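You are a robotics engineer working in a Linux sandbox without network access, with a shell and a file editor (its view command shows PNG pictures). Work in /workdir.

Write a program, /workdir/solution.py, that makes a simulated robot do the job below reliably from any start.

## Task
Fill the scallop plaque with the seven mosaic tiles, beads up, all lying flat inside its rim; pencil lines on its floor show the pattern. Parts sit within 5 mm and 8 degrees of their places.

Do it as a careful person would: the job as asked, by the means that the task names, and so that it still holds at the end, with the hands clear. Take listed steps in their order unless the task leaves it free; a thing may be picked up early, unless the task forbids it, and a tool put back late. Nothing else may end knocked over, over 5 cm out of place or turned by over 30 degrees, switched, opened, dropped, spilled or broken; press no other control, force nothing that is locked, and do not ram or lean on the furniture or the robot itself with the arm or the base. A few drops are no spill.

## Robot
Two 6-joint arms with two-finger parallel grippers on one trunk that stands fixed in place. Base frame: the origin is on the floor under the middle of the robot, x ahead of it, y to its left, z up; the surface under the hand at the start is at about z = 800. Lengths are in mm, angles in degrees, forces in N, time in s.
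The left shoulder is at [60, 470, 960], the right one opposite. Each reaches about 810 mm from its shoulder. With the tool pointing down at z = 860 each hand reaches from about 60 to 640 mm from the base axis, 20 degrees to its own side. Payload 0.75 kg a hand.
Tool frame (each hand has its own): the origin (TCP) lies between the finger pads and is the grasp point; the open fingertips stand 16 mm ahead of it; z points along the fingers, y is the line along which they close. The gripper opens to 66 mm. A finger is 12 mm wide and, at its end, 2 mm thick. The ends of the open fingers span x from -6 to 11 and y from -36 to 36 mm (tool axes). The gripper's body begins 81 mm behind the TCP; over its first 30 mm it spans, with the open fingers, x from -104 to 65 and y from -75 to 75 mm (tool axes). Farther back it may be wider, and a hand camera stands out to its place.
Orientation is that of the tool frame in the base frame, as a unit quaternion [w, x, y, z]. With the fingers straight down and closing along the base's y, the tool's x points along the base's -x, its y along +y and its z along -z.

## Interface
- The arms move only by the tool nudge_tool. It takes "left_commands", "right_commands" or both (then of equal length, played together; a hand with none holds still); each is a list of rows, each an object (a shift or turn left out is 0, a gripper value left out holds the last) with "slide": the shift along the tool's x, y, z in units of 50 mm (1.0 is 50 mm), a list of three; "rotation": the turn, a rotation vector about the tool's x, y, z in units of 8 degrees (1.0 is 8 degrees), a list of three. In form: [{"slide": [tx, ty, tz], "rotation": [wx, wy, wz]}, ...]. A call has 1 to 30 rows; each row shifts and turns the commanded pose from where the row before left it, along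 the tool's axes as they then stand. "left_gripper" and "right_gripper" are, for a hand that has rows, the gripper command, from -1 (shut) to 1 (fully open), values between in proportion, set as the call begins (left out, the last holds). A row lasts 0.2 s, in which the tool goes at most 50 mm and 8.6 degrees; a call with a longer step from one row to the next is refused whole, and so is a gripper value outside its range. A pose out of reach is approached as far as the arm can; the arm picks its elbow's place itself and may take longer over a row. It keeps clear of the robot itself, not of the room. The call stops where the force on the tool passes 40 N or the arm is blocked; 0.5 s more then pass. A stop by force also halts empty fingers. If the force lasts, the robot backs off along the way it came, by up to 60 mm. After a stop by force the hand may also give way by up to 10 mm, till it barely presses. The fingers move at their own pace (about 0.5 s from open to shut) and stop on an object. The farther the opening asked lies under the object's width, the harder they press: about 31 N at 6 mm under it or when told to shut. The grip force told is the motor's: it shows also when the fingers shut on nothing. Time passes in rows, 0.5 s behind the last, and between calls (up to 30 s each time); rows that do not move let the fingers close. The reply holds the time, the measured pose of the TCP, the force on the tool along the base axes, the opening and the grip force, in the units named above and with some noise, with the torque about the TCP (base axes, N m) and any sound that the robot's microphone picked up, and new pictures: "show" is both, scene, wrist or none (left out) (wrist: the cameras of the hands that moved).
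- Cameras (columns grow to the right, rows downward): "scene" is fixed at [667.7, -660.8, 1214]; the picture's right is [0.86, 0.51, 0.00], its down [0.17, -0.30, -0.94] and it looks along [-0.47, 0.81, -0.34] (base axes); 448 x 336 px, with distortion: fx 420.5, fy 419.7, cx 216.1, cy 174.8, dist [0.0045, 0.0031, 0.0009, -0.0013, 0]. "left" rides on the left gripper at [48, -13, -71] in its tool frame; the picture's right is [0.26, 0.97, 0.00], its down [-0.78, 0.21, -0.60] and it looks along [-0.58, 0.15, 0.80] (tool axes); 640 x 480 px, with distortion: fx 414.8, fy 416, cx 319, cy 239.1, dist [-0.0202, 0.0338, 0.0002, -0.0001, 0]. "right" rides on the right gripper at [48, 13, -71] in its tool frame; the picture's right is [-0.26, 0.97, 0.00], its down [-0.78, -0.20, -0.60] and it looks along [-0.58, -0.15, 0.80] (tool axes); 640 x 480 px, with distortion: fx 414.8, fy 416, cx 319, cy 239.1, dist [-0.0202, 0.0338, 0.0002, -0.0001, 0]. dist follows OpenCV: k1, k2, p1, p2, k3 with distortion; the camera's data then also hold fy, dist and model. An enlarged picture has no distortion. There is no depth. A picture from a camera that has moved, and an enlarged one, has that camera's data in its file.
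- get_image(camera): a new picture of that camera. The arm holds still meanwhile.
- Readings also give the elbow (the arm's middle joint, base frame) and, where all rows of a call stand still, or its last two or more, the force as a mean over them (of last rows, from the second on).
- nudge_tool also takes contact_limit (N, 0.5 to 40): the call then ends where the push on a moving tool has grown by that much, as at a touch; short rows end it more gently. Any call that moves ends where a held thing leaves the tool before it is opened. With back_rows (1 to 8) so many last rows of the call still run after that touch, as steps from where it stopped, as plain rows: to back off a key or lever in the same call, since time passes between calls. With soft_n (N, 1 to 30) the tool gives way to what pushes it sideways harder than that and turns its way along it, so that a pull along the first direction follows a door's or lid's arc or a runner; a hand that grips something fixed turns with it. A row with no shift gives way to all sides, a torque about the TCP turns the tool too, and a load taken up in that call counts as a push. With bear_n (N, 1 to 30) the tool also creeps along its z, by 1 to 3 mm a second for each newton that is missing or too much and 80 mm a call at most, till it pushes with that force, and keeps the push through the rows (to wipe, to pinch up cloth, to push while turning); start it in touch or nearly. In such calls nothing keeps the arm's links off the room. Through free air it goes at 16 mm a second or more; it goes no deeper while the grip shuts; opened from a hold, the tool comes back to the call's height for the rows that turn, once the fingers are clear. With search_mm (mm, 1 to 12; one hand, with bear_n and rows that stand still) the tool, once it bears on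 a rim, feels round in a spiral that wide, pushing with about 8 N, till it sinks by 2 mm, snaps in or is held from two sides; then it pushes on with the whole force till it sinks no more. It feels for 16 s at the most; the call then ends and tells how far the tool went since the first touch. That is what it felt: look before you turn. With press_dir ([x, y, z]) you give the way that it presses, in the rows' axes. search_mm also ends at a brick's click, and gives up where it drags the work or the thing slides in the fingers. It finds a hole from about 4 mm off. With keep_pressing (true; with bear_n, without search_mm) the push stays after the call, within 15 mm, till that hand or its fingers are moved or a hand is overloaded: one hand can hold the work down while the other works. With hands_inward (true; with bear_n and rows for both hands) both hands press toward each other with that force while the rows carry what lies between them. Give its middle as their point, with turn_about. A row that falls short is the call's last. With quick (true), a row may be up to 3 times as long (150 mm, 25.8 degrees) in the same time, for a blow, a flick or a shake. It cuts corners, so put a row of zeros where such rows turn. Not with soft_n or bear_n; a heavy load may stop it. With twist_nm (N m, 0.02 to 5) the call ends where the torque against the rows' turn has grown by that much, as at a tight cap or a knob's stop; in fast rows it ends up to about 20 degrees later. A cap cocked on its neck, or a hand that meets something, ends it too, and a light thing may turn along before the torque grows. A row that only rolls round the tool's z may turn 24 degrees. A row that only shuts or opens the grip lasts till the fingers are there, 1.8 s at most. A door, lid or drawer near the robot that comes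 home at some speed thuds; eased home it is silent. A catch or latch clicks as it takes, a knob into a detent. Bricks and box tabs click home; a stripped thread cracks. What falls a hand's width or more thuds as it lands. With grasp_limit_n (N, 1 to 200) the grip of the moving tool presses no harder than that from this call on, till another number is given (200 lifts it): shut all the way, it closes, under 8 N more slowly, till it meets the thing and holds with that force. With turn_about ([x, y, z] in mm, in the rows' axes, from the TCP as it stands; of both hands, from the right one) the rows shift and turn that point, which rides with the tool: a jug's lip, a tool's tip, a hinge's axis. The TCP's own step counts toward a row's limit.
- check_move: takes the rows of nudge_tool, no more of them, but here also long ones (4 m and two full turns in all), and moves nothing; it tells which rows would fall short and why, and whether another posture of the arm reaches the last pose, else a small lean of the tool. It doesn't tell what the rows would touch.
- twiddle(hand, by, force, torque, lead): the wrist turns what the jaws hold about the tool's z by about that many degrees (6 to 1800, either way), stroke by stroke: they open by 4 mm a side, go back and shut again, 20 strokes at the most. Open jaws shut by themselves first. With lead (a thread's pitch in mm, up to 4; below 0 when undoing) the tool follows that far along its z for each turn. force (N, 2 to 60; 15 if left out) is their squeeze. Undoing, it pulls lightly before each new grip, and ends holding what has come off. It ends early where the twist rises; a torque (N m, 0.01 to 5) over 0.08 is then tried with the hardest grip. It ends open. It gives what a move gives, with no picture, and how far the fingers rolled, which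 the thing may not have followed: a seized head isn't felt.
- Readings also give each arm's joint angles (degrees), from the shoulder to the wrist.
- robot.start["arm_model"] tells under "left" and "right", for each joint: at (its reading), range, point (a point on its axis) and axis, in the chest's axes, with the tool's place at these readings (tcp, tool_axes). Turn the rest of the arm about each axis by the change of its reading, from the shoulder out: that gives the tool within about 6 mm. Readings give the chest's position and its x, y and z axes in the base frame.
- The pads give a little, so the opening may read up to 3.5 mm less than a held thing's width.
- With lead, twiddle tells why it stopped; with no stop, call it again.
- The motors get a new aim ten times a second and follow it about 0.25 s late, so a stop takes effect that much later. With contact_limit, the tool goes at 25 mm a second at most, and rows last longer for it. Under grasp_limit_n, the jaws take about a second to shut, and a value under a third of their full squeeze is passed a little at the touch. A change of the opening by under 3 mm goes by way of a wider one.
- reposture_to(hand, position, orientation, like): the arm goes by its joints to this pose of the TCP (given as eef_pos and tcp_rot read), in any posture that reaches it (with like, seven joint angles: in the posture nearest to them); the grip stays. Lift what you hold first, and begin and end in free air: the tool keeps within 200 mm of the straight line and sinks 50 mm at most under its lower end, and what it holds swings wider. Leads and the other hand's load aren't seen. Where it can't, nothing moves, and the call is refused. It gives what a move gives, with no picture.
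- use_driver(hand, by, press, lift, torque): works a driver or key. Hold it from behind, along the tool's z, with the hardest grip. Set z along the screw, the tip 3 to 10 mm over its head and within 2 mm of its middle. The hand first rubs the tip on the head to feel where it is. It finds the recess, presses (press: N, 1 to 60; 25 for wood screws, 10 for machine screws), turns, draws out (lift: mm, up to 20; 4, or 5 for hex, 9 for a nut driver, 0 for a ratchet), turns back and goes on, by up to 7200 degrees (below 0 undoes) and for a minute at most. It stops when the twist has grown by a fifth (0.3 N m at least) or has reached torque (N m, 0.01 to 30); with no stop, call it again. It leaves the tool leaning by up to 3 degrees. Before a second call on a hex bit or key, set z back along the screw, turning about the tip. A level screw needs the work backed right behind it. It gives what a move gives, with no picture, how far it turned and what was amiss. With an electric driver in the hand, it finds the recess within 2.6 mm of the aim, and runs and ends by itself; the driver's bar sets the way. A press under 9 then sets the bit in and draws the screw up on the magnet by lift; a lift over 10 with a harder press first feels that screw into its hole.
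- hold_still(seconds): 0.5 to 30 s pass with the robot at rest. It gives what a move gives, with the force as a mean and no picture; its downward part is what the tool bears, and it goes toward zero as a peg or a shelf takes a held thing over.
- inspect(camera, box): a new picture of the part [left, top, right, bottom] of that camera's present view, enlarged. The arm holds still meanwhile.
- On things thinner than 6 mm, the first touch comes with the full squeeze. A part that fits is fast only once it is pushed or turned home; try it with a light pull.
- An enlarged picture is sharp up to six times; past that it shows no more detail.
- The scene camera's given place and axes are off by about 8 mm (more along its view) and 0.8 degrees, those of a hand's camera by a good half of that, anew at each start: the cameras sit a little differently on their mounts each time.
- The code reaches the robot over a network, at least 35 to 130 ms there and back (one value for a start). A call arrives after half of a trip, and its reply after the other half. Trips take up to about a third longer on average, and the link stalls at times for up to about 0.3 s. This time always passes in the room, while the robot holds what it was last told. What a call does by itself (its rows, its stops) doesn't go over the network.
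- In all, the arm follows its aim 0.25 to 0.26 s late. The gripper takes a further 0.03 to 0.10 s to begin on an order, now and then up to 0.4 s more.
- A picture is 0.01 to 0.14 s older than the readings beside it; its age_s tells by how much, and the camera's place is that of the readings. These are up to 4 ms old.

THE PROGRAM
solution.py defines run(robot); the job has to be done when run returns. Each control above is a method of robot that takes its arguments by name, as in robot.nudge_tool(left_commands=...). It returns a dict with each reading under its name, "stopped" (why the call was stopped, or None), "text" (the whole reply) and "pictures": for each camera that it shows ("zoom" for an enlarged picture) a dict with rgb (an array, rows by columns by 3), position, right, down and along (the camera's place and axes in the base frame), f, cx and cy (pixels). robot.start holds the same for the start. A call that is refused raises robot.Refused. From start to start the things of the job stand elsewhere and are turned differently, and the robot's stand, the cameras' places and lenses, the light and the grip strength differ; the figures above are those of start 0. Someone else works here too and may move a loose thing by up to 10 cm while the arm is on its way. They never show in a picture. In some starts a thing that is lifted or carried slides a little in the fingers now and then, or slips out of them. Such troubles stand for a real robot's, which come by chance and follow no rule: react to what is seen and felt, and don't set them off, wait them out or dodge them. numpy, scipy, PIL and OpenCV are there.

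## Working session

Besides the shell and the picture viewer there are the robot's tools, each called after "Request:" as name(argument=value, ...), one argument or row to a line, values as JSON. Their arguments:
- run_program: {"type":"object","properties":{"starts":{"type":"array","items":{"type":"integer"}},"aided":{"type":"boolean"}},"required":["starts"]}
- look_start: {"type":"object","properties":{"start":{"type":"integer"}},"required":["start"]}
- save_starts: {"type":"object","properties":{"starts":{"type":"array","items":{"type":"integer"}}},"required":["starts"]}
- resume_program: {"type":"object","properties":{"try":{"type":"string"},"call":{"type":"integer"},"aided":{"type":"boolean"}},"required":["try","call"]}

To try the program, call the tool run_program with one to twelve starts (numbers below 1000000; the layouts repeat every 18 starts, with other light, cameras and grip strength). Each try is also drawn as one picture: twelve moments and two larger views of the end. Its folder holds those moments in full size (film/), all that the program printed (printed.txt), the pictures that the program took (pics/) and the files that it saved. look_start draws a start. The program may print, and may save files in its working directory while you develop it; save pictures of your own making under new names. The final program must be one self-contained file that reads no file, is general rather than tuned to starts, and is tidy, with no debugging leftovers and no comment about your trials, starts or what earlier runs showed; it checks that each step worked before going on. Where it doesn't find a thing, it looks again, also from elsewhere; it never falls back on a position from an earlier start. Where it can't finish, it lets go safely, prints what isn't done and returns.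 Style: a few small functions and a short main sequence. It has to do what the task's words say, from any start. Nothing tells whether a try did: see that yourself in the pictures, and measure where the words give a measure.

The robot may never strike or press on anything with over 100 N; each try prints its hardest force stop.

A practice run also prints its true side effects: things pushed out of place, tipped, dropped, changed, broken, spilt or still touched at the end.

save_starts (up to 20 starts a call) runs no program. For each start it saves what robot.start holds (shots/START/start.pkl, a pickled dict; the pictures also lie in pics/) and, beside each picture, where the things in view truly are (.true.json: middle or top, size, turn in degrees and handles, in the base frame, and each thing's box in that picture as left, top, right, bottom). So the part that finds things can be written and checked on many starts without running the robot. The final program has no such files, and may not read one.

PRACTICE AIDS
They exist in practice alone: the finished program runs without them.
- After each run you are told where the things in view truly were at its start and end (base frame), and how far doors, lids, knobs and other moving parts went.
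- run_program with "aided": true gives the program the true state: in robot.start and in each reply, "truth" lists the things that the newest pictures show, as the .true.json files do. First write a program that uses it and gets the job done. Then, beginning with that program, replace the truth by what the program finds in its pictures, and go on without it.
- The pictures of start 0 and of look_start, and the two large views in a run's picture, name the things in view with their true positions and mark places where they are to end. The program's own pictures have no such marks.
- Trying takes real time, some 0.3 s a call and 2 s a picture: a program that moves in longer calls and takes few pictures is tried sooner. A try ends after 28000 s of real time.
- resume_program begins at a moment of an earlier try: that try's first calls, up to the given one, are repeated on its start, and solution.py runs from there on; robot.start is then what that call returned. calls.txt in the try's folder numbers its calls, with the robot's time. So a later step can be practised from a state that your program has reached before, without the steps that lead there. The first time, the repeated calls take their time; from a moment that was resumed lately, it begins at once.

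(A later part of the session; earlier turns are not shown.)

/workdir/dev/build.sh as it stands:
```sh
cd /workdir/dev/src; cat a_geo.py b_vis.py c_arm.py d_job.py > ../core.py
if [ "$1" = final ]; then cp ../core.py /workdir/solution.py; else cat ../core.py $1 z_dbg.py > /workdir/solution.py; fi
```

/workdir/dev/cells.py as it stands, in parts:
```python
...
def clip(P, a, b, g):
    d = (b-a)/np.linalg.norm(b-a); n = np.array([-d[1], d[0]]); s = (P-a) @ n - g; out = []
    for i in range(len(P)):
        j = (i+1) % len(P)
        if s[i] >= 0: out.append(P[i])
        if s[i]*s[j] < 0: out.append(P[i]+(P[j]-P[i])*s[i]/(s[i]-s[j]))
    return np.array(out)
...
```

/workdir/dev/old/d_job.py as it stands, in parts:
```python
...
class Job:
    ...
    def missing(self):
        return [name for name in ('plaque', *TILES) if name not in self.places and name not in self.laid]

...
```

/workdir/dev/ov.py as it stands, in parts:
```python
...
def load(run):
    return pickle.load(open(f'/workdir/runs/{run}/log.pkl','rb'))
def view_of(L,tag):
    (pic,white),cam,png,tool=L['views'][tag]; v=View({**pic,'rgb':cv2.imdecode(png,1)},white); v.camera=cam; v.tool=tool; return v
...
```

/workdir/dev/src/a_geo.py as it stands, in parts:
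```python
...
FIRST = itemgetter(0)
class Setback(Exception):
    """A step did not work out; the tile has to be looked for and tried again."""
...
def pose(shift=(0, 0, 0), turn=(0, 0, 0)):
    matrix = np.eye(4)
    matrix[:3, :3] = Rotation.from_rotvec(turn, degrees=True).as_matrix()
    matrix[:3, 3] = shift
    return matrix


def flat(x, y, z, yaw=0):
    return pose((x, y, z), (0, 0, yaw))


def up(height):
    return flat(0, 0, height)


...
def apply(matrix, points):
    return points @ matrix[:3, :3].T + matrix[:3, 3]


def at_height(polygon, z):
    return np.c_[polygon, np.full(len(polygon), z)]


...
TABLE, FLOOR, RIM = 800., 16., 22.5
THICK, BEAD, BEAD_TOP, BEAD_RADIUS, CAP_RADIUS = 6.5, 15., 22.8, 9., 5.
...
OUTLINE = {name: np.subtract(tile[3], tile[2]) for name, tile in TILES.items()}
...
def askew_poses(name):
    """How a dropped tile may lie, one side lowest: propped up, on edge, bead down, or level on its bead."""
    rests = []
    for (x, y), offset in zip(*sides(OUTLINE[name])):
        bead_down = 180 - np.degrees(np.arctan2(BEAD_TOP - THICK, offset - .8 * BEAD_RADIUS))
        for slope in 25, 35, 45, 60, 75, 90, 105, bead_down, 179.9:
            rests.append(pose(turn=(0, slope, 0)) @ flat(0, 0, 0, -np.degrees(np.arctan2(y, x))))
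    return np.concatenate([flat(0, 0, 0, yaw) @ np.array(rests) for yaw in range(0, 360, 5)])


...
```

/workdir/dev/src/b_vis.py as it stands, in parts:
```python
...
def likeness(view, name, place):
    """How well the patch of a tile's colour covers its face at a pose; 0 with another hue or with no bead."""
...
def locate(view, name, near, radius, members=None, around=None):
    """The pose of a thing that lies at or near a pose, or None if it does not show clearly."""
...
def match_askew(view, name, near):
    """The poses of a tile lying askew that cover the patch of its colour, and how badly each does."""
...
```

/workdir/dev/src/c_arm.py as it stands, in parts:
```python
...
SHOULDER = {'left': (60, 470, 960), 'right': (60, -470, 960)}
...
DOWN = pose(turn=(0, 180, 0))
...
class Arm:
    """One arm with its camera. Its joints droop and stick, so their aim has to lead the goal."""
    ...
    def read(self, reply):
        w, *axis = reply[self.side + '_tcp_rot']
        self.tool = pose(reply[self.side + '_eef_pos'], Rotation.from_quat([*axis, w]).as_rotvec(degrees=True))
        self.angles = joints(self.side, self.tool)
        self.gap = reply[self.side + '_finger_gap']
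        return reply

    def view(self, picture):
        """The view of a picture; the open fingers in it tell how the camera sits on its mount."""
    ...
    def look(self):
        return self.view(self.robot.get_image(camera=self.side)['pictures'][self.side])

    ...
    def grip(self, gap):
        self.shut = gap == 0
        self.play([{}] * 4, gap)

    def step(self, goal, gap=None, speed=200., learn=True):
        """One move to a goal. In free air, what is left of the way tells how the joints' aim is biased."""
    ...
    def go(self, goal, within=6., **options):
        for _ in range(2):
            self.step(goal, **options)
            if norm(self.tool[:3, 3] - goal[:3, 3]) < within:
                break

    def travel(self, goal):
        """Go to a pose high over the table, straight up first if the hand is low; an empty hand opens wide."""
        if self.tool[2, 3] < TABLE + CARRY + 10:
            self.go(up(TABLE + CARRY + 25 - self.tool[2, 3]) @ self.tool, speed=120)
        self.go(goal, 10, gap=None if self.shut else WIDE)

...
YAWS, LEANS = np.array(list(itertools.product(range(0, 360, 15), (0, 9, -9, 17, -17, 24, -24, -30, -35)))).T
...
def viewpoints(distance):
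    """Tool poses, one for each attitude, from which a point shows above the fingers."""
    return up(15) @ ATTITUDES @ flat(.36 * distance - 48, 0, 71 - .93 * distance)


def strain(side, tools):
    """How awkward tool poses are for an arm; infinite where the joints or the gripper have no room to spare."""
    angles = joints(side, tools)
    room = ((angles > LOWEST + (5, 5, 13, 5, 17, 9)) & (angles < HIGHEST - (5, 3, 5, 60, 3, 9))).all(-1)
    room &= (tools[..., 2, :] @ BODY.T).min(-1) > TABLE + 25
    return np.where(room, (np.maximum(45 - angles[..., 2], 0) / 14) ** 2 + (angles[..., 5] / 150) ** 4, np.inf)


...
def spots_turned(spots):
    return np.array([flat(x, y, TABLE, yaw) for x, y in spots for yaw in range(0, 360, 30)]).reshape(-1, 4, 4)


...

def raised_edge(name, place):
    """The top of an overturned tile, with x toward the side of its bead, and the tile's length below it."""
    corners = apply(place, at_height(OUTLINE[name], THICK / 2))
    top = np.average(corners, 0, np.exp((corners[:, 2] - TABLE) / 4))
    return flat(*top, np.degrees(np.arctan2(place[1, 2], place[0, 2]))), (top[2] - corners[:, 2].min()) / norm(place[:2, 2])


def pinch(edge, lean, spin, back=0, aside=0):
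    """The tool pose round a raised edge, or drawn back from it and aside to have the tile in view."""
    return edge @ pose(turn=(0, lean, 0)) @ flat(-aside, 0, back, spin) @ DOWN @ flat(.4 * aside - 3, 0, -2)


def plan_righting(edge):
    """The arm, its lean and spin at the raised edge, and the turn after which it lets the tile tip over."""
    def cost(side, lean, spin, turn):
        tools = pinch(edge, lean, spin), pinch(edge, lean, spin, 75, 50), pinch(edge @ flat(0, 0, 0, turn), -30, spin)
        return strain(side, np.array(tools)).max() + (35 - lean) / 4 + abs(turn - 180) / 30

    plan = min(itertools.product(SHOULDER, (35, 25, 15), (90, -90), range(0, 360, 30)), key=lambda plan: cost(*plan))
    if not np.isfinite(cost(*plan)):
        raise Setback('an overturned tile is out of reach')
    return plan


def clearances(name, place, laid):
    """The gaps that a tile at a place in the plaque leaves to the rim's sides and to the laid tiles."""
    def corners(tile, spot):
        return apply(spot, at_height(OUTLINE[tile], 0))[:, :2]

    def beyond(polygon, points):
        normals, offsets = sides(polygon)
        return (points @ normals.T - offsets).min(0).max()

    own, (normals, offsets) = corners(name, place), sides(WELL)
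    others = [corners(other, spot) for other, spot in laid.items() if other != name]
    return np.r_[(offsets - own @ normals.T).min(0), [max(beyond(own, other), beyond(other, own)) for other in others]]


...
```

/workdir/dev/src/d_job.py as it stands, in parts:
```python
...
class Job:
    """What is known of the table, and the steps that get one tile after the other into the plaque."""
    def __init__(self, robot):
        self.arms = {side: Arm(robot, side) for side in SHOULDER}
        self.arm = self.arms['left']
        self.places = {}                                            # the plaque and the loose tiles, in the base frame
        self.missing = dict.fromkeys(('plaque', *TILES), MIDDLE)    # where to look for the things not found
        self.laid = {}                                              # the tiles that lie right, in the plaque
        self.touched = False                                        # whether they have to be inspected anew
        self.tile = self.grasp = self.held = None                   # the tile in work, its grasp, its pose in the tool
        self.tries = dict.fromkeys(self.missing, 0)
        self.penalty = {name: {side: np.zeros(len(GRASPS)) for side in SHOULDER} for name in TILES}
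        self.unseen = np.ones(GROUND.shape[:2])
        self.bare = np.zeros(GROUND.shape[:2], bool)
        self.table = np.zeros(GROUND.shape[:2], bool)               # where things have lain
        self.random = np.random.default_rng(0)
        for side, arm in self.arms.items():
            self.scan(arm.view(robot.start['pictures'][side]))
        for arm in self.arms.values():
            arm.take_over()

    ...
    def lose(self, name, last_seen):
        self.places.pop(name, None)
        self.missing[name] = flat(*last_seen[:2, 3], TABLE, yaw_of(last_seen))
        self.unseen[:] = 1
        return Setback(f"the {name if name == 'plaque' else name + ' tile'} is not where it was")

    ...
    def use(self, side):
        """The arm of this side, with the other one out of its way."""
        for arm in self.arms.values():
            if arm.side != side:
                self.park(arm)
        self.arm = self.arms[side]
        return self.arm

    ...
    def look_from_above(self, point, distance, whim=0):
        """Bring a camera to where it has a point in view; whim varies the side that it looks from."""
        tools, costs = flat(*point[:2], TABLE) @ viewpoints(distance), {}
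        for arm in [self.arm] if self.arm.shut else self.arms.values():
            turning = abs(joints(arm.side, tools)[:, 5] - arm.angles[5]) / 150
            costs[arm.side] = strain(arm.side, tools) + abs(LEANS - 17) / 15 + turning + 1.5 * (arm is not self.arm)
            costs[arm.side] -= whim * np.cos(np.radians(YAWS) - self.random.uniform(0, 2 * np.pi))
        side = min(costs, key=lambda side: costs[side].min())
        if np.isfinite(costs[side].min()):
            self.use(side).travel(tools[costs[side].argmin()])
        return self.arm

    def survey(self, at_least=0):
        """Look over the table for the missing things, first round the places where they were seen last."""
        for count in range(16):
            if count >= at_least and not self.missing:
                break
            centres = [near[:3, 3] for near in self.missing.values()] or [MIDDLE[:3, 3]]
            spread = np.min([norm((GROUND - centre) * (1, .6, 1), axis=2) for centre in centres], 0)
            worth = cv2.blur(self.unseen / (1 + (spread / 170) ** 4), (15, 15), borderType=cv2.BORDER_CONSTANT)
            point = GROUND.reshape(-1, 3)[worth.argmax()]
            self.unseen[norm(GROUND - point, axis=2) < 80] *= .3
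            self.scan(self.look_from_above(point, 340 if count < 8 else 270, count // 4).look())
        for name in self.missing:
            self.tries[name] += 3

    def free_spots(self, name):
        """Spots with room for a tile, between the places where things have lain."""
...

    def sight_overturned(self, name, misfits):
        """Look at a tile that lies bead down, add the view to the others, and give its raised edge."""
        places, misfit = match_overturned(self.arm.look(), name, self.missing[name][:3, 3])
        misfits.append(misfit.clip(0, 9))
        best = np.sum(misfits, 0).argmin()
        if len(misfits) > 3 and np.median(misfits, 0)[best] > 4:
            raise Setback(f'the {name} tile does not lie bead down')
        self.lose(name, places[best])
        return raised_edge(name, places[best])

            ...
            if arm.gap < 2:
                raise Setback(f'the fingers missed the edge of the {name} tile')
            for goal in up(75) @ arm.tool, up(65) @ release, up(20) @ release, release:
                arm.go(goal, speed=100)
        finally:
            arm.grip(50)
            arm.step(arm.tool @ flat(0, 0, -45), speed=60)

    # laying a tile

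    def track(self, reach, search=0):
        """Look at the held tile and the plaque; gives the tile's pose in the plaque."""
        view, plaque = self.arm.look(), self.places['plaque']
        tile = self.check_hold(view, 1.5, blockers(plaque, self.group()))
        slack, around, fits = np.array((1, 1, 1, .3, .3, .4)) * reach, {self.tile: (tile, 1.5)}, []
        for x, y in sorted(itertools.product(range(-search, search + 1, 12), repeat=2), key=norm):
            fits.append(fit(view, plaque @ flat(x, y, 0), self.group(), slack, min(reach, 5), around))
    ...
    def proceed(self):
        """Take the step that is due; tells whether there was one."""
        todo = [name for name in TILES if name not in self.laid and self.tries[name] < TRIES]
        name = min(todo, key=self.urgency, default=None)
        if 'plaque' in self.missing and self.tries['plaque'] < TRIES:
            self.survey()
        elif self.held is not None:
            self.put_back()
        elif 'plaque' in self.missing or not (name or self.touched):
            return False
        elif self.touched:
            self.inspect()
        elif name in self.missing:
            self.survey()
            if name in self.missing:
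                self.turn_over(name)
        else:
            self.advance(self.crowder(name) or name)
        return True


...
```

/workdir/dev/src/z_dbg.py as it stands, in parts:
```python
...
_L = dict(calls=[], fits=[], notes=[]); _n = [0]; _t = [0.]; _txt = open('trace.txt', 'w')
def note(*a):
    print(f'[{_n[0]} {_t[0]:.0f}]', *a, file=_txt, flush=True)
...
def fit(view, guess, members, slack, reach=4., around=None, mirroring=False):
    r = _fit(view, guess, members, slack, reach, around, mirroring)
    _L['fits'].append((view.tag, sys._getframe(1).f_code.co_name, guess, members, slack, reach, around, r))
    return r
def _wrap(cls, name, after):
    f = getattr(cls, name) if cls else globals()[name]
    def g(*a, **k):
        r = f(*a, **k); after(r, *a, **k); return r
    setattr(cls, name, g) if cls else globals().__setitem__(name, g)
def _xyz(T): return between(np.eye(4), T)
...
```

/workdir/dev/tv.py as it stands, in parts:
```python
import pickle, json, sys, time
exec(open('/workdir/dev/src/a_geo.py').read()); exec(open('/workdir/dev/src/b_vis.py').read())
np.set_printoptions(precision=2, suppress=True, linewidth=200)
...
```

```bash
cd /workdir/dev; cat src/z_dbg.py src/x_flip.py o6.py o4.py; ls ../runs | tail -8
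```

```text
# ---------------------------------------------------------------- development logging
import pickle, time, traceback, sys
np.set_printoptions(precision=1, suppress=True, linewidth=220)
_L = dict(calls=[], fits=[], notes=[]); _n = [0]; _t = [0.]; _txt = open('trace.txt', 'w')
def note(*a):
    print(f'[{_n[0]} {_t[0]:.0f}]', *a, file=_txt, flush=True)
class _Robot:
    def __init__(s, r): s._r = r; s.start = r.start; s.Refused = r.Refused
    def __getattr__(s, name):
        def call(**k):
            r = getattr(s._r, name)(**k); _n[0] += 1; _t[0] = r.get('t', _t[0])
            for c, p in (r.get('pictures') or {}).items(): p['tag'] = (_n[0], c)
            _L['calls'].append((name, k, {a: b for a, b in r.items() if a != 'pictures'}))
            if r['stopped'] or 'ound' in r['text']: note('TEXT', r['stopped'], [l for l in r['text'].split('\n') if 'ound' in l][:2])
            return r
        return call
_vinit = View.__init__
def _view(s, picture, white):
    _vinit(s, picture, white); s.tag = picture.get('tag'); s.args = ({k: v for k, v in picture.items() if k != 'rgb'}, white)
View.__init__ = _view
_fit = fit
def fit(view, guess, members, slack, reach=4., around=None, mirroring=False):
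    r = _fit(view, guess, members, slack, reach, around, mirroring)
    _L['fits'].append((view.tag, sys._getframe(1).f_code.co_name, guess, members, slack, reach, around, r))
    return r
def _wrap(cls, name, after):
    f = getattr(cls, name) if cls else globals()[name]
    def g(*a, **k):
        r = f(*a, **k); after(r, *a, **k); return r
    setattr(cls, name, g) if cls else globals().__setitem__(name, g)
def _xyz(T): return between(np.eye(4), T)
def _keep(v, s, picture): _L.setdefault('views', {})[v.tag] = (v.args, v.camera, cv2.imencode('.webp', picture['rgb'], [cv2.IMWRITE_WEBP_QUALITY, 101])[1], s.tool)
_wrap(Arm, 'view', _keep)
_wrap(Arm, 'step', lambda r, s, goal, *a, **k: (_L.setdefault('steps', []).append((_n[0], s.side, goal, s.aim, s.angles, s.bias.copy(), k.get('learn', True))), note('      step', s.side[0], goal[:3, 3], 'err', s.tool[:3, 3] - goal[:3, 3], goal[:3, :3] @ between(goal, s.tool)[3:], 'bias', s.bias.round(2).tolist(), s.gap)))
_wrap(None, 'route', lambda r, place, plaque, name, spots, *a: note('ROUTE', name, _xyz(place), len(spots), 'cost %.1f' % r[0], r[1], YAWS[r[2]], LEANS[r[2]], None if r[3] is None else _xyz(r[3])))
_wrap(None, 'locate', lambda r, view, name, *a, **k: r is not None and note(' locate', name, _xyz(r), [(round(f[-1][1], 2), f[-1][2]) for f in _L['fits'][-6:] if f[-1][0] is r]))
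def _hold(r, s, *a):
    s._h = 'bead %s axis %.1f yaw %.1f %.2f' % (apply(s.held, np.array([0, 0, 16.5]))[::2], np.degrees(np.arctan2(s.held[0, 2], -s.held[2, 2])), np.degrees(np.arctan2(s.held[1, 0], -s.held[0, 0])), max(f[-1][1] for f in _L['fits'][-8:] if f[0] == _L['fits'][-1][0]))
    if sys._getframe(2).f_code.co_name != 'track': note(' hold', s.tile, s._h)
_wrap(Job, 'check_hold', _hold)
_wrap(Job, 'track', lambda r, s, reach, **k: note('  track', s.tile, between(_L['aim'], r), 'clear %.1f' % clearances(s.tile, r, s.laid).min(), ['%.2f %d' % f[-1][1:] for f in _L['fits'][-82:] if f[-1][0] is s.places['plaque']][0], s._h))
_wrap(None, 'entry_place', lambda r, name, laid: (_L.__setitem__('aim', r), note('ENTRY', name, between(CELL[name], r)[[0, 1, 5]], 'clear %.2f' % clearances(name, r, laid).min())))
_wrap(None, 'snug_place', lambda r, name, laid: (_L.__setitem__('aim', r), note('SNUG', name, between(CELL[name], r)[[0, 1, 5]])))
_wrap(Job, 'insert', lambda r, s, *a: note('INSERT', s.tile, r))
_wrap(Arm, 'touch_down', lambda r, s, *a: note('TOUCH', r))
_wrap(Job, 'inspect', lambda r, s, *a: note('LAID', *[f'{n} {between(CELL[n], p)[[0, 1, 5]]} {clearances(n, p, s.laid).min():.1f};' for n, p in s.laid.items()]))
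_wrap(Job, 'sight_overturned', lambda r, s, name, m: note(' OVER', name, _xyz(r[0])[[0, 1, 2, 5]], 'len %.0f' % r[1], 'side', np.sum(m, 0).argmin() // 72, 'rms', np.sqrt(np.array(m)[:, np.sum(m, 0).argmin()])))
_wrap(None, 'plan_righting', lambda r, *a: note('RIGHTING', r))
_wrap(Arm, 'grip', lambda r, s, gap: note('      grip', gap, s.gap))
_sinit = Setback.__init__
def _setback(s, *a): _sinit(s, *a); note('SETBACK', *a)
Setback.__init__ = _setback
_run = run
def run(robot):
    for c, p in robot.start['pictures'].items(): p['tag'] = (0, c)
    t0 = time.time()
    try: _run(_Robot(robot))
    except Exception: traceback.print_exc(); note(traceback.format_exc())
    print('calls', _n[0], 'robot s', _t[0], 'real s', round(time.time() - t0), 'cpu', round(time.process_time()))
    pickle.dump(_L, open('log.pkl', 'wb'))

# ---- development only: drop tiles on the rim's outer edge
_D = dict(count={}, rng=None, flipped=set())
_lay, _turn, _survey = Job.lay, Job.turn_over, Job.survey
def _lay2(s):
    if _D['rng'] is None: _D['rng'] = np.random.default_rng(int(s.arms['left'].robot.start['left_eef_pos'][0] * 10))
    n = _D['count'][s.tile] = _D['count'].get(s.tile, 0) + 1
    if n > 2 or s.tile in _D['flipped']: return _lay(s)
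    entry = entry_place(s.tile, s.laid); _L['aim'] = entry
    s.arm.travel(up(CARRY - 10) @ s.places['plaque'] @ entry @ inv(s.held)); s.touched = True; s.track(14, search=48)
    for i in _D['rng'].permutation(len(SHELL)):
        p = SHELL[i] * (1 + 4 / norm(SHELL[i])); goal = up(CARRY - 5) @ s.places['plaque'] @ flat(*p, FLOOR) @ inv(s.held)
        if np.isfinite(strain(s.arm.side, goal[None]))[0] and goal[0, 3] > 290 and all(norm(q[:2, 3] - goal[:2, 3]) > 100 for k, q in s.places.items() if k not in ('plaque', s.tile)): break
    else: return _lay(s)
    s.arm.travel(goal); note('DROP', s.tile, goal[:3, 3]); s.arm.play([{}] * 3, 26); s.arm.play([{}] * 3, 0); s.tries[s.tile] = 0
    raise Setback('dropped')
def _turn2(s, name):
    _D['flipped'].add(name); note('TURN', name); s.tries[name] = max(s.tries[name] - 1, 0)
    try: _turn(s, name)
    finally: s.arm.robot.get_image(camera='scene')
_grip = Arm.grip
def _grip2(s, gap):
    if sys._getframe(1).f_code.co_name in ('turn_over', 'g') and sys._getframe(2).f_code.co_name in ('turn_over', '_turn2'):
        s.look(); _grip(s, gap); s.look()
    else: _grip(s, gap)
Job.lay, Job.turn_over, Arm.grip = _lay2, _turn2, _grip2
from ov import *
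import re
for run in sys.argv[1:]:
    L=load(run); txt=open(f'/workdir/runs/{run}/trace.txt').read()
    for part in txt.split('TURN')[1:]:
        ms=list(re.finditer(r'\[(\d+) \d+\]  OVER (\w+) \[(.*?)\]',part)); tot=0; out=[]; M=[]
        for m in ms:
            t=[t for t in L['views'] if t[0]>=int(m[1])][0]; v=view_of(L,t)
            P,c=match_askew(v,m[2],np.array(m[3].split(),float)[:3]); tot=tot+c; M.append(c); j=tot.argmin()
            out.append('%d: %3.0f/%4.0f z%.0f'%(t[0],np.degrees(np.arccos(P[j][2,2])),np.degrees(np.arctan2(P[j][1,2],P[j][0,2])),P[j][2,3]))
            if len(M)==3:
                far=(P[:,:3,2]@P[j][:3,2])<.9; s3='tot %.1f next %.1f n %d'%(tot[j],tot[far].min(),(tot<tot[j]+1.5).sum())
        print(ms[0][2],*out,np.sqrt(np.array(M)[:,j]).round(1),s3,sep=' | ')
exec(open('/workdir/dev/core.py').read())
import time
for xy in (300,100),(400,0),(450,200),(550,50),(550,300),(620,200),(300,-100),(480,-80):
    out=[]
    for yaw in range(0,360,30):
        try: p=plan_righting(flat(*xy,838,yaw)); out.append('%s%d/%d'%(p[0][0],p[1],p[3]))
        except Setback: out.append('--')
    print(xy,*out)
018_start60
018_start61
018_start62
018_start63
018_start64
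018_start65
019_start1
019_start4
```

```bash
cd /workdir/dev; grep -h ROUTE ../runs/018_*/trace.txt | sed 's/.*\] \([0-9]*\) cost.*/\1/' | sort -n | head -5
python3 - <<'EOF'
import re
p='src/a_geo.py'; s=open(p).read()
s=s.replace("for slope in 25, 35, 45, 60, 75, 90, 105, bead_down, 179.9:","for slope in *range(0, 106, 15), bead_down, 179.9:")
open(p,'w').write(s)

p='src/c_arm.py'; s=open(p).read()
a=s.index('def raised_edge'); b=s.index('def clearances')
s=s[:a]+'''def raised_edge(name, place):
    """Where to pinch a tile that lies askew, with x toward the side of its bead, and the tile's length below it."""
    rise = OUTLINE[name] @ place[2, :2] / norm(place[2, :2])
    weights, level = np.exp(rise / 7), place[2, 2] < -.99
    top = apply(place, np.average(at_height(OUTLINE[name], THICK / 2), 0, weights))
    edge = flat(*top, np.degrees(np.arctan2(place[1, 2], place[0, 2]))) @ flat(-9 * level, 0, 11 * level)
    return edge, np.average(rise, 0, weights) - rise.min()


def pinch(edge, lean, spin, back=0, aside=0):
    """The tool pose round a raised edge, or drawn back from it and aside to have the tile in view."""
    return edge @ pose(turn=(0, lean, 0)) @ flat(-aside, 0, back, spin) @ DOWN @ flat(.4 * aside - 3, 0, -2)


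def plan_righting(name, place, spots):
    """The cheapest way to pinch a tile and let it tip over on a spot: (cost, side, lean, spin, pose of release)."""
    edge, length = raised_edge(name, place)
    stops, options = up(.87 * length + 6) @ spots_turned(spots[::len(spots) // 40 + 1]), [(np.inf,) * 5]
    along_tile = np.clip(np.degrees(np.arccos(place[2, 2])) - 90, -15, 35)
    for side, lean, spin in itertools.product(SHOULDER, range(-15, 36, 10), (90, -90)):
        if abs(lean - along_tile) <= 20 and len(stops):
            releases = pinch(stops, -30, spin)
            onward = strain(side, releases) + norm(stops[:, :2, 3] - edge[:2, 3], axis=1) / 150
            cost = strain(side, np.array([pinch(edge, lean, spin), pinch(edge, lean, spin, 75, 50)])).max()
            options.append((cost + abs(lean - along_tile) / 4 + onward.min(), side, lean, spin, releases[onward.argmin()]))
    return min(options, key=FIRST)


'''+s[b:]
open(p,'w').write(s)

p='src/d_job.py'; s=open(p).read()
a=s.index('    def sight_overturned'); b=s.index('    # laying a tile')
s=s[:a]+'''    # recovering a dropped tile

    def sight_askew(self, name):
        return match_askew(self.arm.look(), name, self.missing[name][:3, 3])

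    def recover(self, name):
        """Look from several sides at a tile that does not lie flat; turn it over unless its bead can be taken."""
        misfit = 0
        for distance, whim in (340, 0), (250, 4), (250, 4), (250, 4):
            self.look_from_above(self.missing[name][:3, 3], distance, whim)
            places, errors = self.sight_askew(name)
            misfit += errors
            self.lose(name, places[misfit.argmin()])
        if misfit.min() > 16:
            raise Setback(f'it does not show how the {name} tile lies')
        if places[misfit.argmin(), 2, 2] > .6:
            self.places[name] = places[misfit.argmin()]
            del self.missing[name]
            return
        spots = self.free_spots(name)
        plans = {rest: plan_righting(name, places[rest], spots) for rest in misfit.argsort()[:15] if places[rest, 2, 2] < .6}
        rest = min(plans, key=lambda rest: plans[rest][0] + 2 * misfit[rest])
        if not np.isfinite(plans[rest][0]):
            raise Setback(f'the {name} tile lies overturned out of reach')
        self.turn_over(name, rest, raised_edge(name, places[rest])[0], *plans[rest][1:])

    def turn_over(self, name, rest, edge, side, lean, spin, release):
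        """Pinch a tile's raised edge, carry it to a free spot and let it tip over, bead up."""
        arm = self.use(side)
        for back, aside in (100, 65), (75, 50):
            arm.travel(pinch(edge, lean, spin, back, aside))
            edge, _ = raised_edge(name, self.sight_askew(name)[0][rest])
        self.touched = True
        try:
            for back in 40, 15, 0:
                arm.go(pinch(edge, lean, spin, back), gap=54, speed=100)
            arm.grip(0)
            if arm.gap < 2:
                raise Setback(f'the fingers missed the edge of the {name} tile')
            self.lose(name, release)
            for goal in up(75) @ arm.tool, up(65) @ release, up(20) @ release, release:
                arm.go(goal, speed=100)
        finally:
            arm.grip(50)
            arm.step(arm.tool @ flat(0, 0, -45), speed=60)

'''+s[b:]
s=s.replace("                self.turn_over(name)\n","                self.recover(name)\n")
s=s.replace("""        tools, costs = flat(*point[:2], TABLE) @ viewpoints(distance), {}
""","""        tools, costs = flat(*point[:2], TABLE) @ viewpoints(distance), {}
        self.heading += 137.5
""")
s=s.replace("np.cos(np.radians(YAWS) - self.random.uniform(0, 2 * np.pi))","np.cos(np.radians(YAWS - self.heading))")
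s=s.replace("""        self.random = np.random.default_rng(0)
""","""        self.heading = 0                                            # the side to look from next
        self.random = np.random.default_rng(0)
""")
s=s.replace("self.tries[name] += 3","self.tries[name] += 2")
open(p,'w').write(s)
EOF
sh build.sh; cat ov.py | head -30; python3 o6.py 019_start1 019_start4
```

```text
5
15
20
20
21
from tv import *
def load(run):
    return pickle.load(open(f'/workdir/runs/{run}/log.pkl','rb'))
def view_of(L,tag):
    (pic,white),cam,png,tool=L['views'][tag]; v=View({**pic,'rgb':cv2.imdecode(png,1)},white); v.camera=cam; v.tool=tool; return v
def overlay(L,n,k=1,plain=False):
    tag=[t for t in L["views"] if t[0]>=n][0]; n=tag[0]; v=view_of(L,tag); im=cv2.resize(rgb_of(v),None,fx=k,fy=k,interpolation=cv2.INTER_CUBIC); best={}
    for t,fn,guess,members,slack,reach,around,r in L['fits']:
        key=tuple(members)
        if t==tag and (key not in best or r[1]*r[2]**.5>best[key][0][1]*best[key][0][2]**.5): best[key]=(r,members,around)
    y=0
    for key,(r,members,around) in best.items():
        if not plain: draw(im,v,r[0],members,k,(0,0,255) if 'plaque' in key else (0,255,0),around)
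        y+=16; cv2.putText(im,f'{n} {key[0]} {r[1]:.2f} {r[2]}',(4,im.shape[0]-y),0,.5,(0,255,255),1)
    return im
if __name__=='__main__':
    L=load(sys.argv[1]); cols=int(sys.argv[2]); k=2 if 'x2' in sys.argv else 1
    ims=[overlay(L,int(n),k,'plain' in sys.argv) for n in sys.argv[3:] if n.isdigit()]
    if 'top' in sys.argv: ims=[im[:300*k] for im in ims]
    while len(ims)%cols: ims.append(ims[0]*0)
    cv2.imwrite('v.png',np.vstack([np.hstack(ims[i:i+cols]) for i in range(0,len(ims),cols)]))
yellow | 52: 105/   0 z818 | 54: 122/ -10 z812 | 56: 105/  -5 z815 | [1.2 2.2 1.2] | tot 7.7 next 14.7 n 4
yellow | 73: 105/  -5 z817 | 75: 122/ -10 z812 | 77: 122/ -10 z812 | [1.8 0.7 0.8] | tot 4.5 next 14.4 n 1
teal | 189:  60/ -55 z811 | 191:  60/ -55 z805 | 193:  60/ -55 z826 | 195: 124/ 120 z814 | 197: 124/ 120 z816 | [1.1 1.8 1.  0.7 0.7] | tot 4.8 next 5.4 n 3
blue | 345: 105/-170 z822 | 347:  75/  20 z818 | 349:  75/  20 z821 | [1.5 1.3 1. ] | tot 5.0 next 6.4 n 2
blue | 366:  75/  20 z819 | 368:  75/  20 z817 | 370:  75/  20 z824 | [1.1 1.4 1.2] | tot 4.5 next 10.4 n 1
orange | 528: 105/   5 z820 | 530: 127/-135 z813 | 532: 127/-135 z806 | 535: 127/-140 z812 | 537: 127/-140 z810 | [1.3 1.2 1.3 1.2 1.4] | tot 3.3 next 15.8 n 2
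green | 649:  45/ 120 z818 | 651:  45/ 120 z818 | 653:  45/ 120 z816 | 655:  45/ 120 z818 | 657:  45/ 120 z816 | [0.8 0.6 0.6 0.8 0.9] | tot 1.2 next 4.4 n 1
pink | 850: 131/ -90 z814 | 852: 131/ -90 z818 | 854: 131/ -90 z816 | 856: 131/ -90 z818 | 858: 131/ -90 z818 | [0.9 0.7 0.7 1.  1. ] | tot 1.8 next 19.5 n 2
yellow | 70: 180/-100 z816 | 72: 180/ 180 z825 | 74: 180/ 180 z824 | [0.6 0.2 0.3] | tot 0.5 next 15.4 n 7
yellow | 95:  90/  95 z813 | 97:  30/  70 z823 | 99: 145/ -95 z842 | [3.  2.3 1.9] | tot 17.9 next 18.1 n 11
teal | 238: 180/  80 z814 | 240: 180/  80 z824 | 243: 180/-145 z820 | [0.8 0.6 1. ] | tot 2.0 next 20.1 n 5
teal | 264: 180/  85 z821 | 266: 180/  85 z818 | 268: 180/  85 z822 | [0.6 0.6 0.5] | tot 0.9 next 12.9 n 5
blue | 315: 180/  80 z820 | 317: 180/  40 z821 | 319: 180/  40 z819 | [0.5 0.3 0.4] | tot 0.5 next 13.1 n 5
blue | 336: 180/  80 z822 | 338: 180/  40 z822 | 340: 180/  40 z821 | [0.5 0.3 0.3] | tot 0.4 next 11.4 n 5
purple | 460: 126/  65 z817 | 462: 126/  65 z819 | 465: 126/  65 z813 | 467: 126/  65 z820 | 469: 126/  65 z820 | [0.6 0.5 0.5 0.4 0.5] | tot 0.9 next 13.3 n 1
orange | 584:  30/-120 z803 | 586:  30/-120 z804 | 588:  30/-120 z803 | [0.7 0.7 0.5] | tot 1.2 next 9.0 n 1
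green | 739:  45/  -5 z814 | 742:  45/  -5 z815 | 744:  45/  -5 z815 | 746:  45/  -5 z813 | 748:  45/  -5 z812 | [0.7 0.4 0.5 1.1 0.6] | tot 0.9 next 3.1 n 1
```

```bash
cd /workdir/dev; python3 - <<'EOF'
p='src/z_dbg.py'; s=open(p).read()
import re
a=s.index("_wrap(Job, 'sight_overturned'"); b=s.index("_wrap(Arm, 'grip'")
s=s[:a]+'''def _ask(r, s, name):
    P, c = r; j = c.argmin(); _L.setdefault('ask', []).append(c)
    note(' OVER', name, P[j][:3, 3], 'slope %.0f dir %.0f' % (np.degrees(np.arccos(P[j][2, 2])), np.degrees(np.arctan2(P[j][1, 2], P[j][0, 2]))), 'misfit %.1f' % c[j])
_wrap(Job, 'sight_askew', _ask)
_turn_over = Job.turn_over
def _turn_logged(s, name, rest, edge, side, lean, spin, release):
    P = askew_poses(name)[rest]
    note('RIGHTING', name, 'slope %.0f' % np.degrees(np.arccos(P[2, 2])), 'misfits', np.array([c[rest] for c in _L['ask'][-4:]]), 'edge', _xyz(edge)[[0, 1, 2, 5]], side, lean, spin, 'release', release[:3, 3])
    _turn_over(s, name, rest, edge, side, lean, spin, release)
Job.turn_over = _turn_logged
'''+s[b:]
open(p,'w').write(s)
p='src/x_flip.py'; s=open(p).read()
s=s.replace("Job.lay, Job.turn_over, Job.survey","Job.lay, Job.recover, Job.survey").replace("Job.lay, Job.turn_over, Arm.grip =","Job.lay, Job.recover, Arm.grip =")
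s=s.replace("""    if sys._getframe(1).f_code.co_name in ('turn_over', 'g') and sys._getframe(2).f_code.co_name in ('turn_over', '_turn2'):""","""    if sys._getframe(2).f_code.co_name == 'turn_over':""")
open(p,'w').write(s)
EOF
sh build.sh
cat > o7.py <<'EOF'
from ov import *
for run,name,tags,near in ('019_start1','green',(649,651,653,655,657),None),('019_start4','orange',(584,586,588),None),('019_start4','green',(739,742,744,746,748),None):
    L=load(run); txt=open(f'/workdir/runs/{run}/trace.txt').read()
    import re
    for n in tags:
        t=[t for t in L['views'] if t[0]>=n][0]; v=view_of(L,t)
        m=[m for m in re.finditer(r'\[(\d+) \d+\]  OVER (\w+) \[(.*?)\]',txt) if int(m[1])>=n-1][0]
        P,c=match_askew(v,name,np.array(m[3].split(),float)[:3]); j=c.argmin()
        r=locate(v,name,P[j],130)
        f=fit(v,P[j],{name:np.eye(4)},(20, 20, 12, 3, 3, 15),3.)
        d=lambda p:'%s %3.0f/%4.0f'%(p[:3,3].round(0),np.degrees(np.arccos(p[2,2])),np.degrees(np.arctan2(p[1,2],p[0,2])))
        print(run,n,d(P[j]),'->',None if r is None else d(r),'fit %.2f %d'%f[1:],'%.2f'%likeness(v,name,f[0]))
EOF
python3 o7.py
```

```text
019_start1 649 [369. 252. 818.]  45/ 120 -> [369. 252. 815.]  43/ 116 fit 0.85 131 0.97
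019_start1 651 [374. 255. 818.]  45/ 120 -> [373. 255. 817.]  43/ 117 fit 0.85 131 0.98
019_start1 653 [370. 256. 816.]  45/ 120 -> [370. 256. 814.]  42/ 117 fit 0.85 133 0.97
019_start1 655 [371. 257. 818.]  45/ 120 -> [371. 260. 813.]  41/ 117 fit 0.77 116 0.98
019_start1 657 [372. 259. 816.]  45/ 120 -> [372. 261. 814.]  41/ 118 fit 0.76 116 0.97
019_start4 584 [307. -24. 803.]  30/-120 -> [308. -24. 805.]  32/-119 fit 0.81 145 0.96
019_start4 586 [311. -24. 804.]  30/-120 -> [312. -22. 809.]  32/-116 fit 0.77 167 0.98
019_start4 588 [310. -21. 803.]  30/-120 -> [311. -21. 804.]  32/-119 fit 0.79 139 0.99
019_start4 739 [402.  59. 814.]  45/  -5 -> [402.  57. 818.]  44/  -7 fit 0.68 145 0.82
019_start4 742 [403.  54. 815.]  45/  -5 -> [403.  55. 817.]  45/  -3 fit 0.82 128 0.91
019_start4 744 [402.  53. 815.]  45/  -5 -> [402.  53. 818.]  45/  -2 fit 0.80 132 0.98
019_start4 746 [409.  62. 817.] 134/ 175 -> None fit 0.08 42 0.00
019_start4 748 [410.  63. 819.] 134/ 175 -> None fit 0.22 47 0.00
```

```bash
cd /workdir/dev; sh build.sh x_flip.py; sed -i 's/for count in range(16):/for count in range(5):/' ../solution.py; grep -n "for count in range" ../solution.py; python3 -c "import ast;ast.parse(open('../solution.py').read())"
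```

```text
769:        for count in range(5):
947:        if not any(self.insert(entry @ flat(*self.random.normal(0, .5, 2) * (count > 2), 0)) for count in range(8)):
```

Request:
run_program(
  starts=[1,4,7,10],
)

```text
start 1: the program ran to its end; ended at 1610 s after 1077 calls; force stops 0; side effects: none; picture: runs/020_start1/film.png
truly, at the start (base frame, mm): scallop plaque middle [459.0, 196.0, 811.0], turned -99.0 degrees; yellow mosaic tile middle [467.0, -23.0, 812.0], turned -56.0 degrees; teal mosaic tile middle [349.0, -114.0, 812.0], turned 90.0 degrees; pink mosaic tile middle [366.0, 369.0, 812.0], turned 76.0 degrees; blue mosaic tile middle [521.0, 362.0, 812.0], turned -10.0 degrees; purple mosaic tile middle [345.0, 5.0, 812.0], turned 106.0 degrees; green mosaic tile middle [314.0, 218.0, 812.0], turned 152.0 degrees; orange mosaic tile middle [531.0, 454.0, 812.0], turned -57.0 degrees; dark tag with a powdered star middle [655.0, 445.0, 801.0], turned -81.0 degrees; cream chipboard tag middle [655.0, 350.0, 801.0], turned -94.0 degrees; printed sheet of ice creams middle [712.0, 67.0, 801.0], its own corners [[663.0, 109.0, 800.0], [661.0, 29.0, 800.0], [761.0, 26.0, 800.0], [763.0, 106.0, 800.0]], 100% lying open; pale pink flower middle [748.0, -115.0, 827.0], turned -90.0 degrees
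truly, at the end (base frame, mm): scallop plaque middle [459.0, 196.0, 811.0], turned -99.0 degrees; yellow mosaic tile middle [415.0, 203.0, 828.0], turned -99.0 degrees; teal mosaic tile middle [456.0, 250.0, 828.0], turned -99.0 degrees; pink mosaic tile middle [638.0, 264.0, 813.0], turned -40.0 degrees; blue mosaic tile middle [431.0, 150.0, 828.0], turned -100.0 degrees; purple mosaic tile middle [504.0, 231.0, 828.0], turned -99.0 degrees; green mosaic tile middle [495.0, 177.0, 828.0], turned -98.0 degrees; orange mosaic tile middle [480.0, 141.0, 828.0], turned -100.0 degrees; glue cap middle [560.0, -400.0, 813.0], turned -90.0 degrees; bottle of craft glue middle [626.0, -486.0, 887.0], turned -70.0 degrees; wide flat brush middle [603.0, -598.0, 804.0], turned -9.0 degrees; round brush middle [596.0, -617.0, 803.0], turned -6.0 degrees; silver filigree bead middle [642.0, -388.0, 828.0], turned 137.0 degrees; pearl middle [647.0, -400.0, 824.0], turned -10.0 degrees; black brush in the water pot middle [668.0, -529.0, 863.0], turned 53.0 degrees; pearl middle [656.0, -422.0, 827.0], turned 71.0 degrees
truly, parts that move: switch of the heat tool slides from 0 (shut) to 10 (open) mm: 0 at the start, 0 to 0 on the way, 0 at the end
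dropped
the yellow tile is not where it was
dropped
the teal tile is not where it was
dropped
the blue tile is not where it was
the blue tile needs another grasp
dropped
the blue tile is not where it was
dropped
the purple tile is not where it was
dropped
the orange tile is not where it was
dropped
the green tile is not where it was
dropped
the green tile is not where it was
the green tile is not where it was
the green tile is not where it was
dropped
the pink tile is not where it was
it does not show how the pink tile lies
it does not show how the pink tile lies
it does not show how the pink tile lies
it does not show how the pink tile lies
it does not show how the pink tile lies
it does not show how the pink tile lies
it does not show how the pink tile lies
it does not show how the pink tile lies
it does not show how the pink tile lies
it does not show how the pink tile lies
it does not show how the pink tile lies
it does not show how the pink tile lies
Not done: these tiles are not in their cells: pink.
calls 1076 robot s 1609.8 real s 2497 cpu 204

start 4: the program ran to its end; ended at 2135 s after 1382 calls; force stops 0; side effects: none; picture: runs/020_start4/film.png
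truly, at the start (base frame, mm): scallop plaque middle [322.0, 81.0, 811.0], turned -75.0 degrees; yellow mosaic tile middle [266.0, -170.0, 812.0], turned -61.0 degrees; teal mosaic tile middle [389.0, -270.0, 812.0], turned -50.0 degrees; pink mosaic tile middle [255.0, 290.0, 812.0], turned 70.0 degrees; blue mosaic tile middle [411.0, 267.0, 812.0], turned -160.0 degrees; purple mosaic tile middle [362.0, -119.0, 812.0], turned 133.0 degrees; green mosaic tile middle [501.0, 114.0, 812.0], turned 41.0 degrees; orange mosaic tile middle [478.0, 350.0, 812.0], turned 90.0 degrees; cream chipboard tag middle [605.0, 250.0, 801.0], turned -94.0 degrees
truly, at the end (base frame, mm): scallop plaque middle [330.0, 63.0, 811.0], turned -73.0 degrees; yellow mosaic tile middle [287.0, 50.0, 828.0], turned -73.0 degrees; teal mosaic tile middle [304.0, 110.0, 828.0], turned -73.0 degrees; pink mosaic tile middle [322.0, 65.0, 828.0], turned -73.0 degrees; blue mosaic tile middle [328.0, 8.0, 828.0], turned -73.0 degrees; purple mosaic tile middle [354.0, 113.0, 828.0], turned -73.0 degrees; green mosaic tile middle [377.0, 77.0, 828.0], turned 108.0 degrees; orange mosaic tile middle [375.0, 24.0, 828.0], turned -73.0 degrees; glue cap middle [510.0, -500.0, 813.0], turned -90.0 degrees; bottle of craft glue middle [576.0, -586.0, 887.0], turned -70.0 degrees; silver filigree bead middle [592.0, -488.0, 828.0], turned 137.0 degrees; pearl middle [594.0, -511.0, 825.0], turned -19.0 degrees; pearl middle [594.0, -524.0, 827.0], turned 66.0 degrees; pearl middle [597.0, -500.0, 824.0], turned -10.0 degrees; pearl middle [608.0, -496.0, 829.0], turned 18.0 degrees; pearl middle [607.0, -486.0, 823.0], turned 36.0 degrees
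truly, parts that move: switch of the heat tool slides from 0 (shut) to 10 (open) mm: 0 at the start, 0 to 0 on the way, 0 at the end
dropped
the yellow tile is not where it was
dropped
the teal tile is not where it was
dropped
the blue tile is not where it was
dropped
the purple tile is not where it was
dropped
the orange tile is not where it was
dropped
the green tile is not where it was
the green tile is nowhere to be seen
the green tile is nowhere to be seen
the fingers missed the edge of the green tile
the orange tile is not where it was
the orange tile is not where it was
the purple tile is not where it was
dropped
the pink tile is not where it was
the pink tile is not where it was
the pink tile is not where it was
dropped
the pink tile is not where it was
the pink tile does not go in
the orange tile is not where it was
Not done: these tiles are not in their cells: green.
calls 1382 robot s 2135.3 real s 3525 cpu 366

start 7: the program ran to its end; ended at 1404 s after 935 calls; force stops 0; side effects: none; picture: runs/020_start7/film.png
truly, at the start (base frame, mm): scallop plaque middle [348.0, -4.0, 811.0], turned -18.0 degrees; yellow mosaic tile middle [268.0, -172.0, 812.0], turned 175.0 degrees; teal mosaic tile middle [279.0, -247.0, 812.0], turned -72.0 degrees; pink mosaic tile middle [250.0, 318.0, 812.0], turned 73.0 degrees; blue mosaic tile middle [412.0, 245.0, 812.0], turned -56.0 degrees; purple mosaic tile middle [374.0, -216.0, 812.0], turned 73.0 degrees; green mosaic tile middle [310.0, 176.0, 812.0], turned -86.0 degrees; orange mosaic tile middle [465.0, 362.0, 812.0], turned 79.0 degrees; dark tag with a powdered star middle [605.0, 295.0, 801.0], turned -81.0 degrees; cream chipboard tag middle [605.0, 200.0, 801.0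], turned -94.0 degrees; printed sheet of ice creams middle [662.0, -83.0, 801.0], its own corners [[613.0, -41.0, 800.0], [611.0, -121.0, 800.0], [711.0, -124.0, 800.0], [713.0, -44.0, 800.0]], 100% lying open; pale pink flower middle [698.0, -265.0, 827.0], turned -90.0 degrees
truly, at the end (base frame, mm): scallop plaque middle [412.0, 16.0, 811.0], turned -19.0 degrees; yellow mosaic tile middle [398.0, -26.0, 828.0], turned -19.0 degrees; teal mosaic tile middle [360.0, 23.0, 828.0], turned -19.0 degrees; pink mosaic tile middle [409.0, 9.0, 828.0], turned -19.0 degrees; blue mosaic tile middle [455.0, -20.0, 828.0], turned -19.0 degrees; purple mosaic tile middle [386.0, 66.0, 828.0], turned -19.0 degrees; green mosaic tile middle [438.0, 48.0, 828.0], turned -19.0 degrees; orange mosaic tile middle [470.0, 27.0, 828.0], turned -19.0 degrees; glue cap middle [510.0, -550.0, 813.0], turned -90.0 degrees; bottle of craft glue middle [576.0, -636.0, 887.0], turned -70.0 degrees; silver filigree bead middle [592.0, -538.0, 828.0], turned 137.0 degrees; pearl middle [594.0, -561.0, 825.0], turned -19.0 degrees; pearl middle [597.0, -550.0, 824.0], turned -10.0 degrees; pearl middle [594.0, -574.0, 827.0], turned 66.0 degrees; pearl middle [608.0, -546.0, 829.0], turned 18.0 degrees; pearl middle [607.0, -536.0, 823.0], turned 36.0 degrees
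truly, parts that move: switch of the heat tool slides from 0 (shut) to 10 (open) mm: 0 at the start, 0 to 0 on the way, 0 at the end
dropped
the yellow tile is not where it was
the yellow tile is not where it was
dropped
the yellow tile is not where it was
the right arm was stopped: stopped in row 12 (right hand): the held thing left the tool; the commanded pose is now the measured one
the teal tile is not where it was
dropped
the teal tile is not where it was
dropped
the blue tile is not where it was
dropped
the blue tile is not where it was
dropped
the purple tile is not where it was
dropped
the orange tile is not where it was
dropped
the green tile is not where it was
the pink tile is not where it was
dropped
the pink tile is not where it was
dropped
the pink tile is not where it was
All seven tiles are laid.
calls 935 robot s 1404.0 real s 2230 cpu 203

start 10: the program ran to its end; ended at 2196 s after 1368 calls; force stops 0; side effects: none; picture: runs/020_start10/film.png
truly, at the start (base frame, mm): scallop plaque middle [417.0, 123.0, 811.0], turned -99.0 degrees; yellow mosaic tile middle [382.0, -215.0, 812.0], turned 67.0 degrees; teal mosaic tile middle [525.0, -152.0, 812.0], turned -39.0 degrees; pink mosaic tile middle [405.0, 369.0, 812.0], turned 3.0 degrees; blue mosaic tile middle [619.0, 128.0, 812.0], turned 22.0 degrees; purple mosaic tile middle [407.0, -115.0, 812.0], turned -121.0 degrees; green mosaic tile middle [568.0, 218.0, 812.0], turned 22.0 degrees; orange mosaic tile middle [509.0, 359.0, 812.0], turned -121.0 degrees; dark tag with a powdered star middle [705.0, 345.0, 801.0], turned -81.0 degrees; cream chipboard tag middle [705.0, 250.0, 801.0], turned -94.0 degrees
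truly, at the end (base frame, mm): scallop plaque middle [413.0, 125.0, 811.0], turned -98.0 degrees; yellow mosaic tile middle [589.0, 122.0, 811.0], turned 60.0 degrees; teal mosaic tile middle [410.0, 178.0, 828.0], turned -98.0 degrees; pink mosaic tile middle [407.0, 130.0, 828.0], turned -98.0 degrees; blue mosaic tile middle [387.0, 77.0, 828.0], turned -98.0 degrees; purple mosaic tile middle [458.0, 160.0, 828.0], turned -98.0 degrees; green mosaic tile middle [610.0, 189.0, 810.0], turned 175.0 degrees; orange mosaic tile middle [403.0, 16.0, 808.0], turned -91.0 degrees; glue cap middle [610.0, -500.0, 813.0], turned -90.0 degrees; bottle of craft glue middle [676.0, -586.0, 887.0], turned -70.0 degrees; pearl middle [708.0, -496.0, 829.0], turned 18.0 degrees; pearl middle [707.0, -486.0, 823.0], turned 36.0 degrees; pearl middle [706.0, -522.0, 827.0], turned 71.0 degrees; white bowl of pearls middle [710.0, -504.0, 828.0], turned -90.0 degrees; silver filigree bead middle [711.0, -508.0, 825.0], turned 99.0 degrees; pearl middle [716.0, -480.0, 827.0], turned 66.0 degrees
truly, parts that move: switch of the heat tool slides from 0 (shut) to 10 (open) mm: 0 at the start, 0 to 0 on the way, 0 at the end
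dropped
the yellow tile is not where it was
the fingers missed the edge of the yellow tile
the fingers missed the edge of the yellow tile
the fingers missed the edge of the yellow tile
the fingers missed the edge of the yellow tile
dropped
the teal tile is not where it was
dropped
the blue tile is not where it was
the blue tile is not where it was
the fingers missed the edge of the blue tile
dropped
the purple tile is not where it was
dropped
the orange tile is not where it was
the fingers missed the edge of the orange tile
the fingers missed the edge of the orange tile
the fingers missed the edge of the orange tile
the fingers missed the edge of the orange tile
dropped
the green tile is not where it was
dropped
the green tile is not where it was
the fingers missed the edge of the green tile
the fingers missed the edge of the green tile
the green tile lies overturned out of reach
the green tile lies overturned out of reach
dropped
the pink tile is not where it was
dropped
the pink tile is not where it was
it does not show how the pink tile lies
the left arm was stopped: stopped in row 4 (left hand): the held thing left the tool; the commanded pose is now the measured one
the orange tile is not where it was
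the left arm does not reach there
Not done: these tiles are not in their cells: yellow, orange, green.
calls 1368 robot s 2196.2 real s 3259 cpu 306
```

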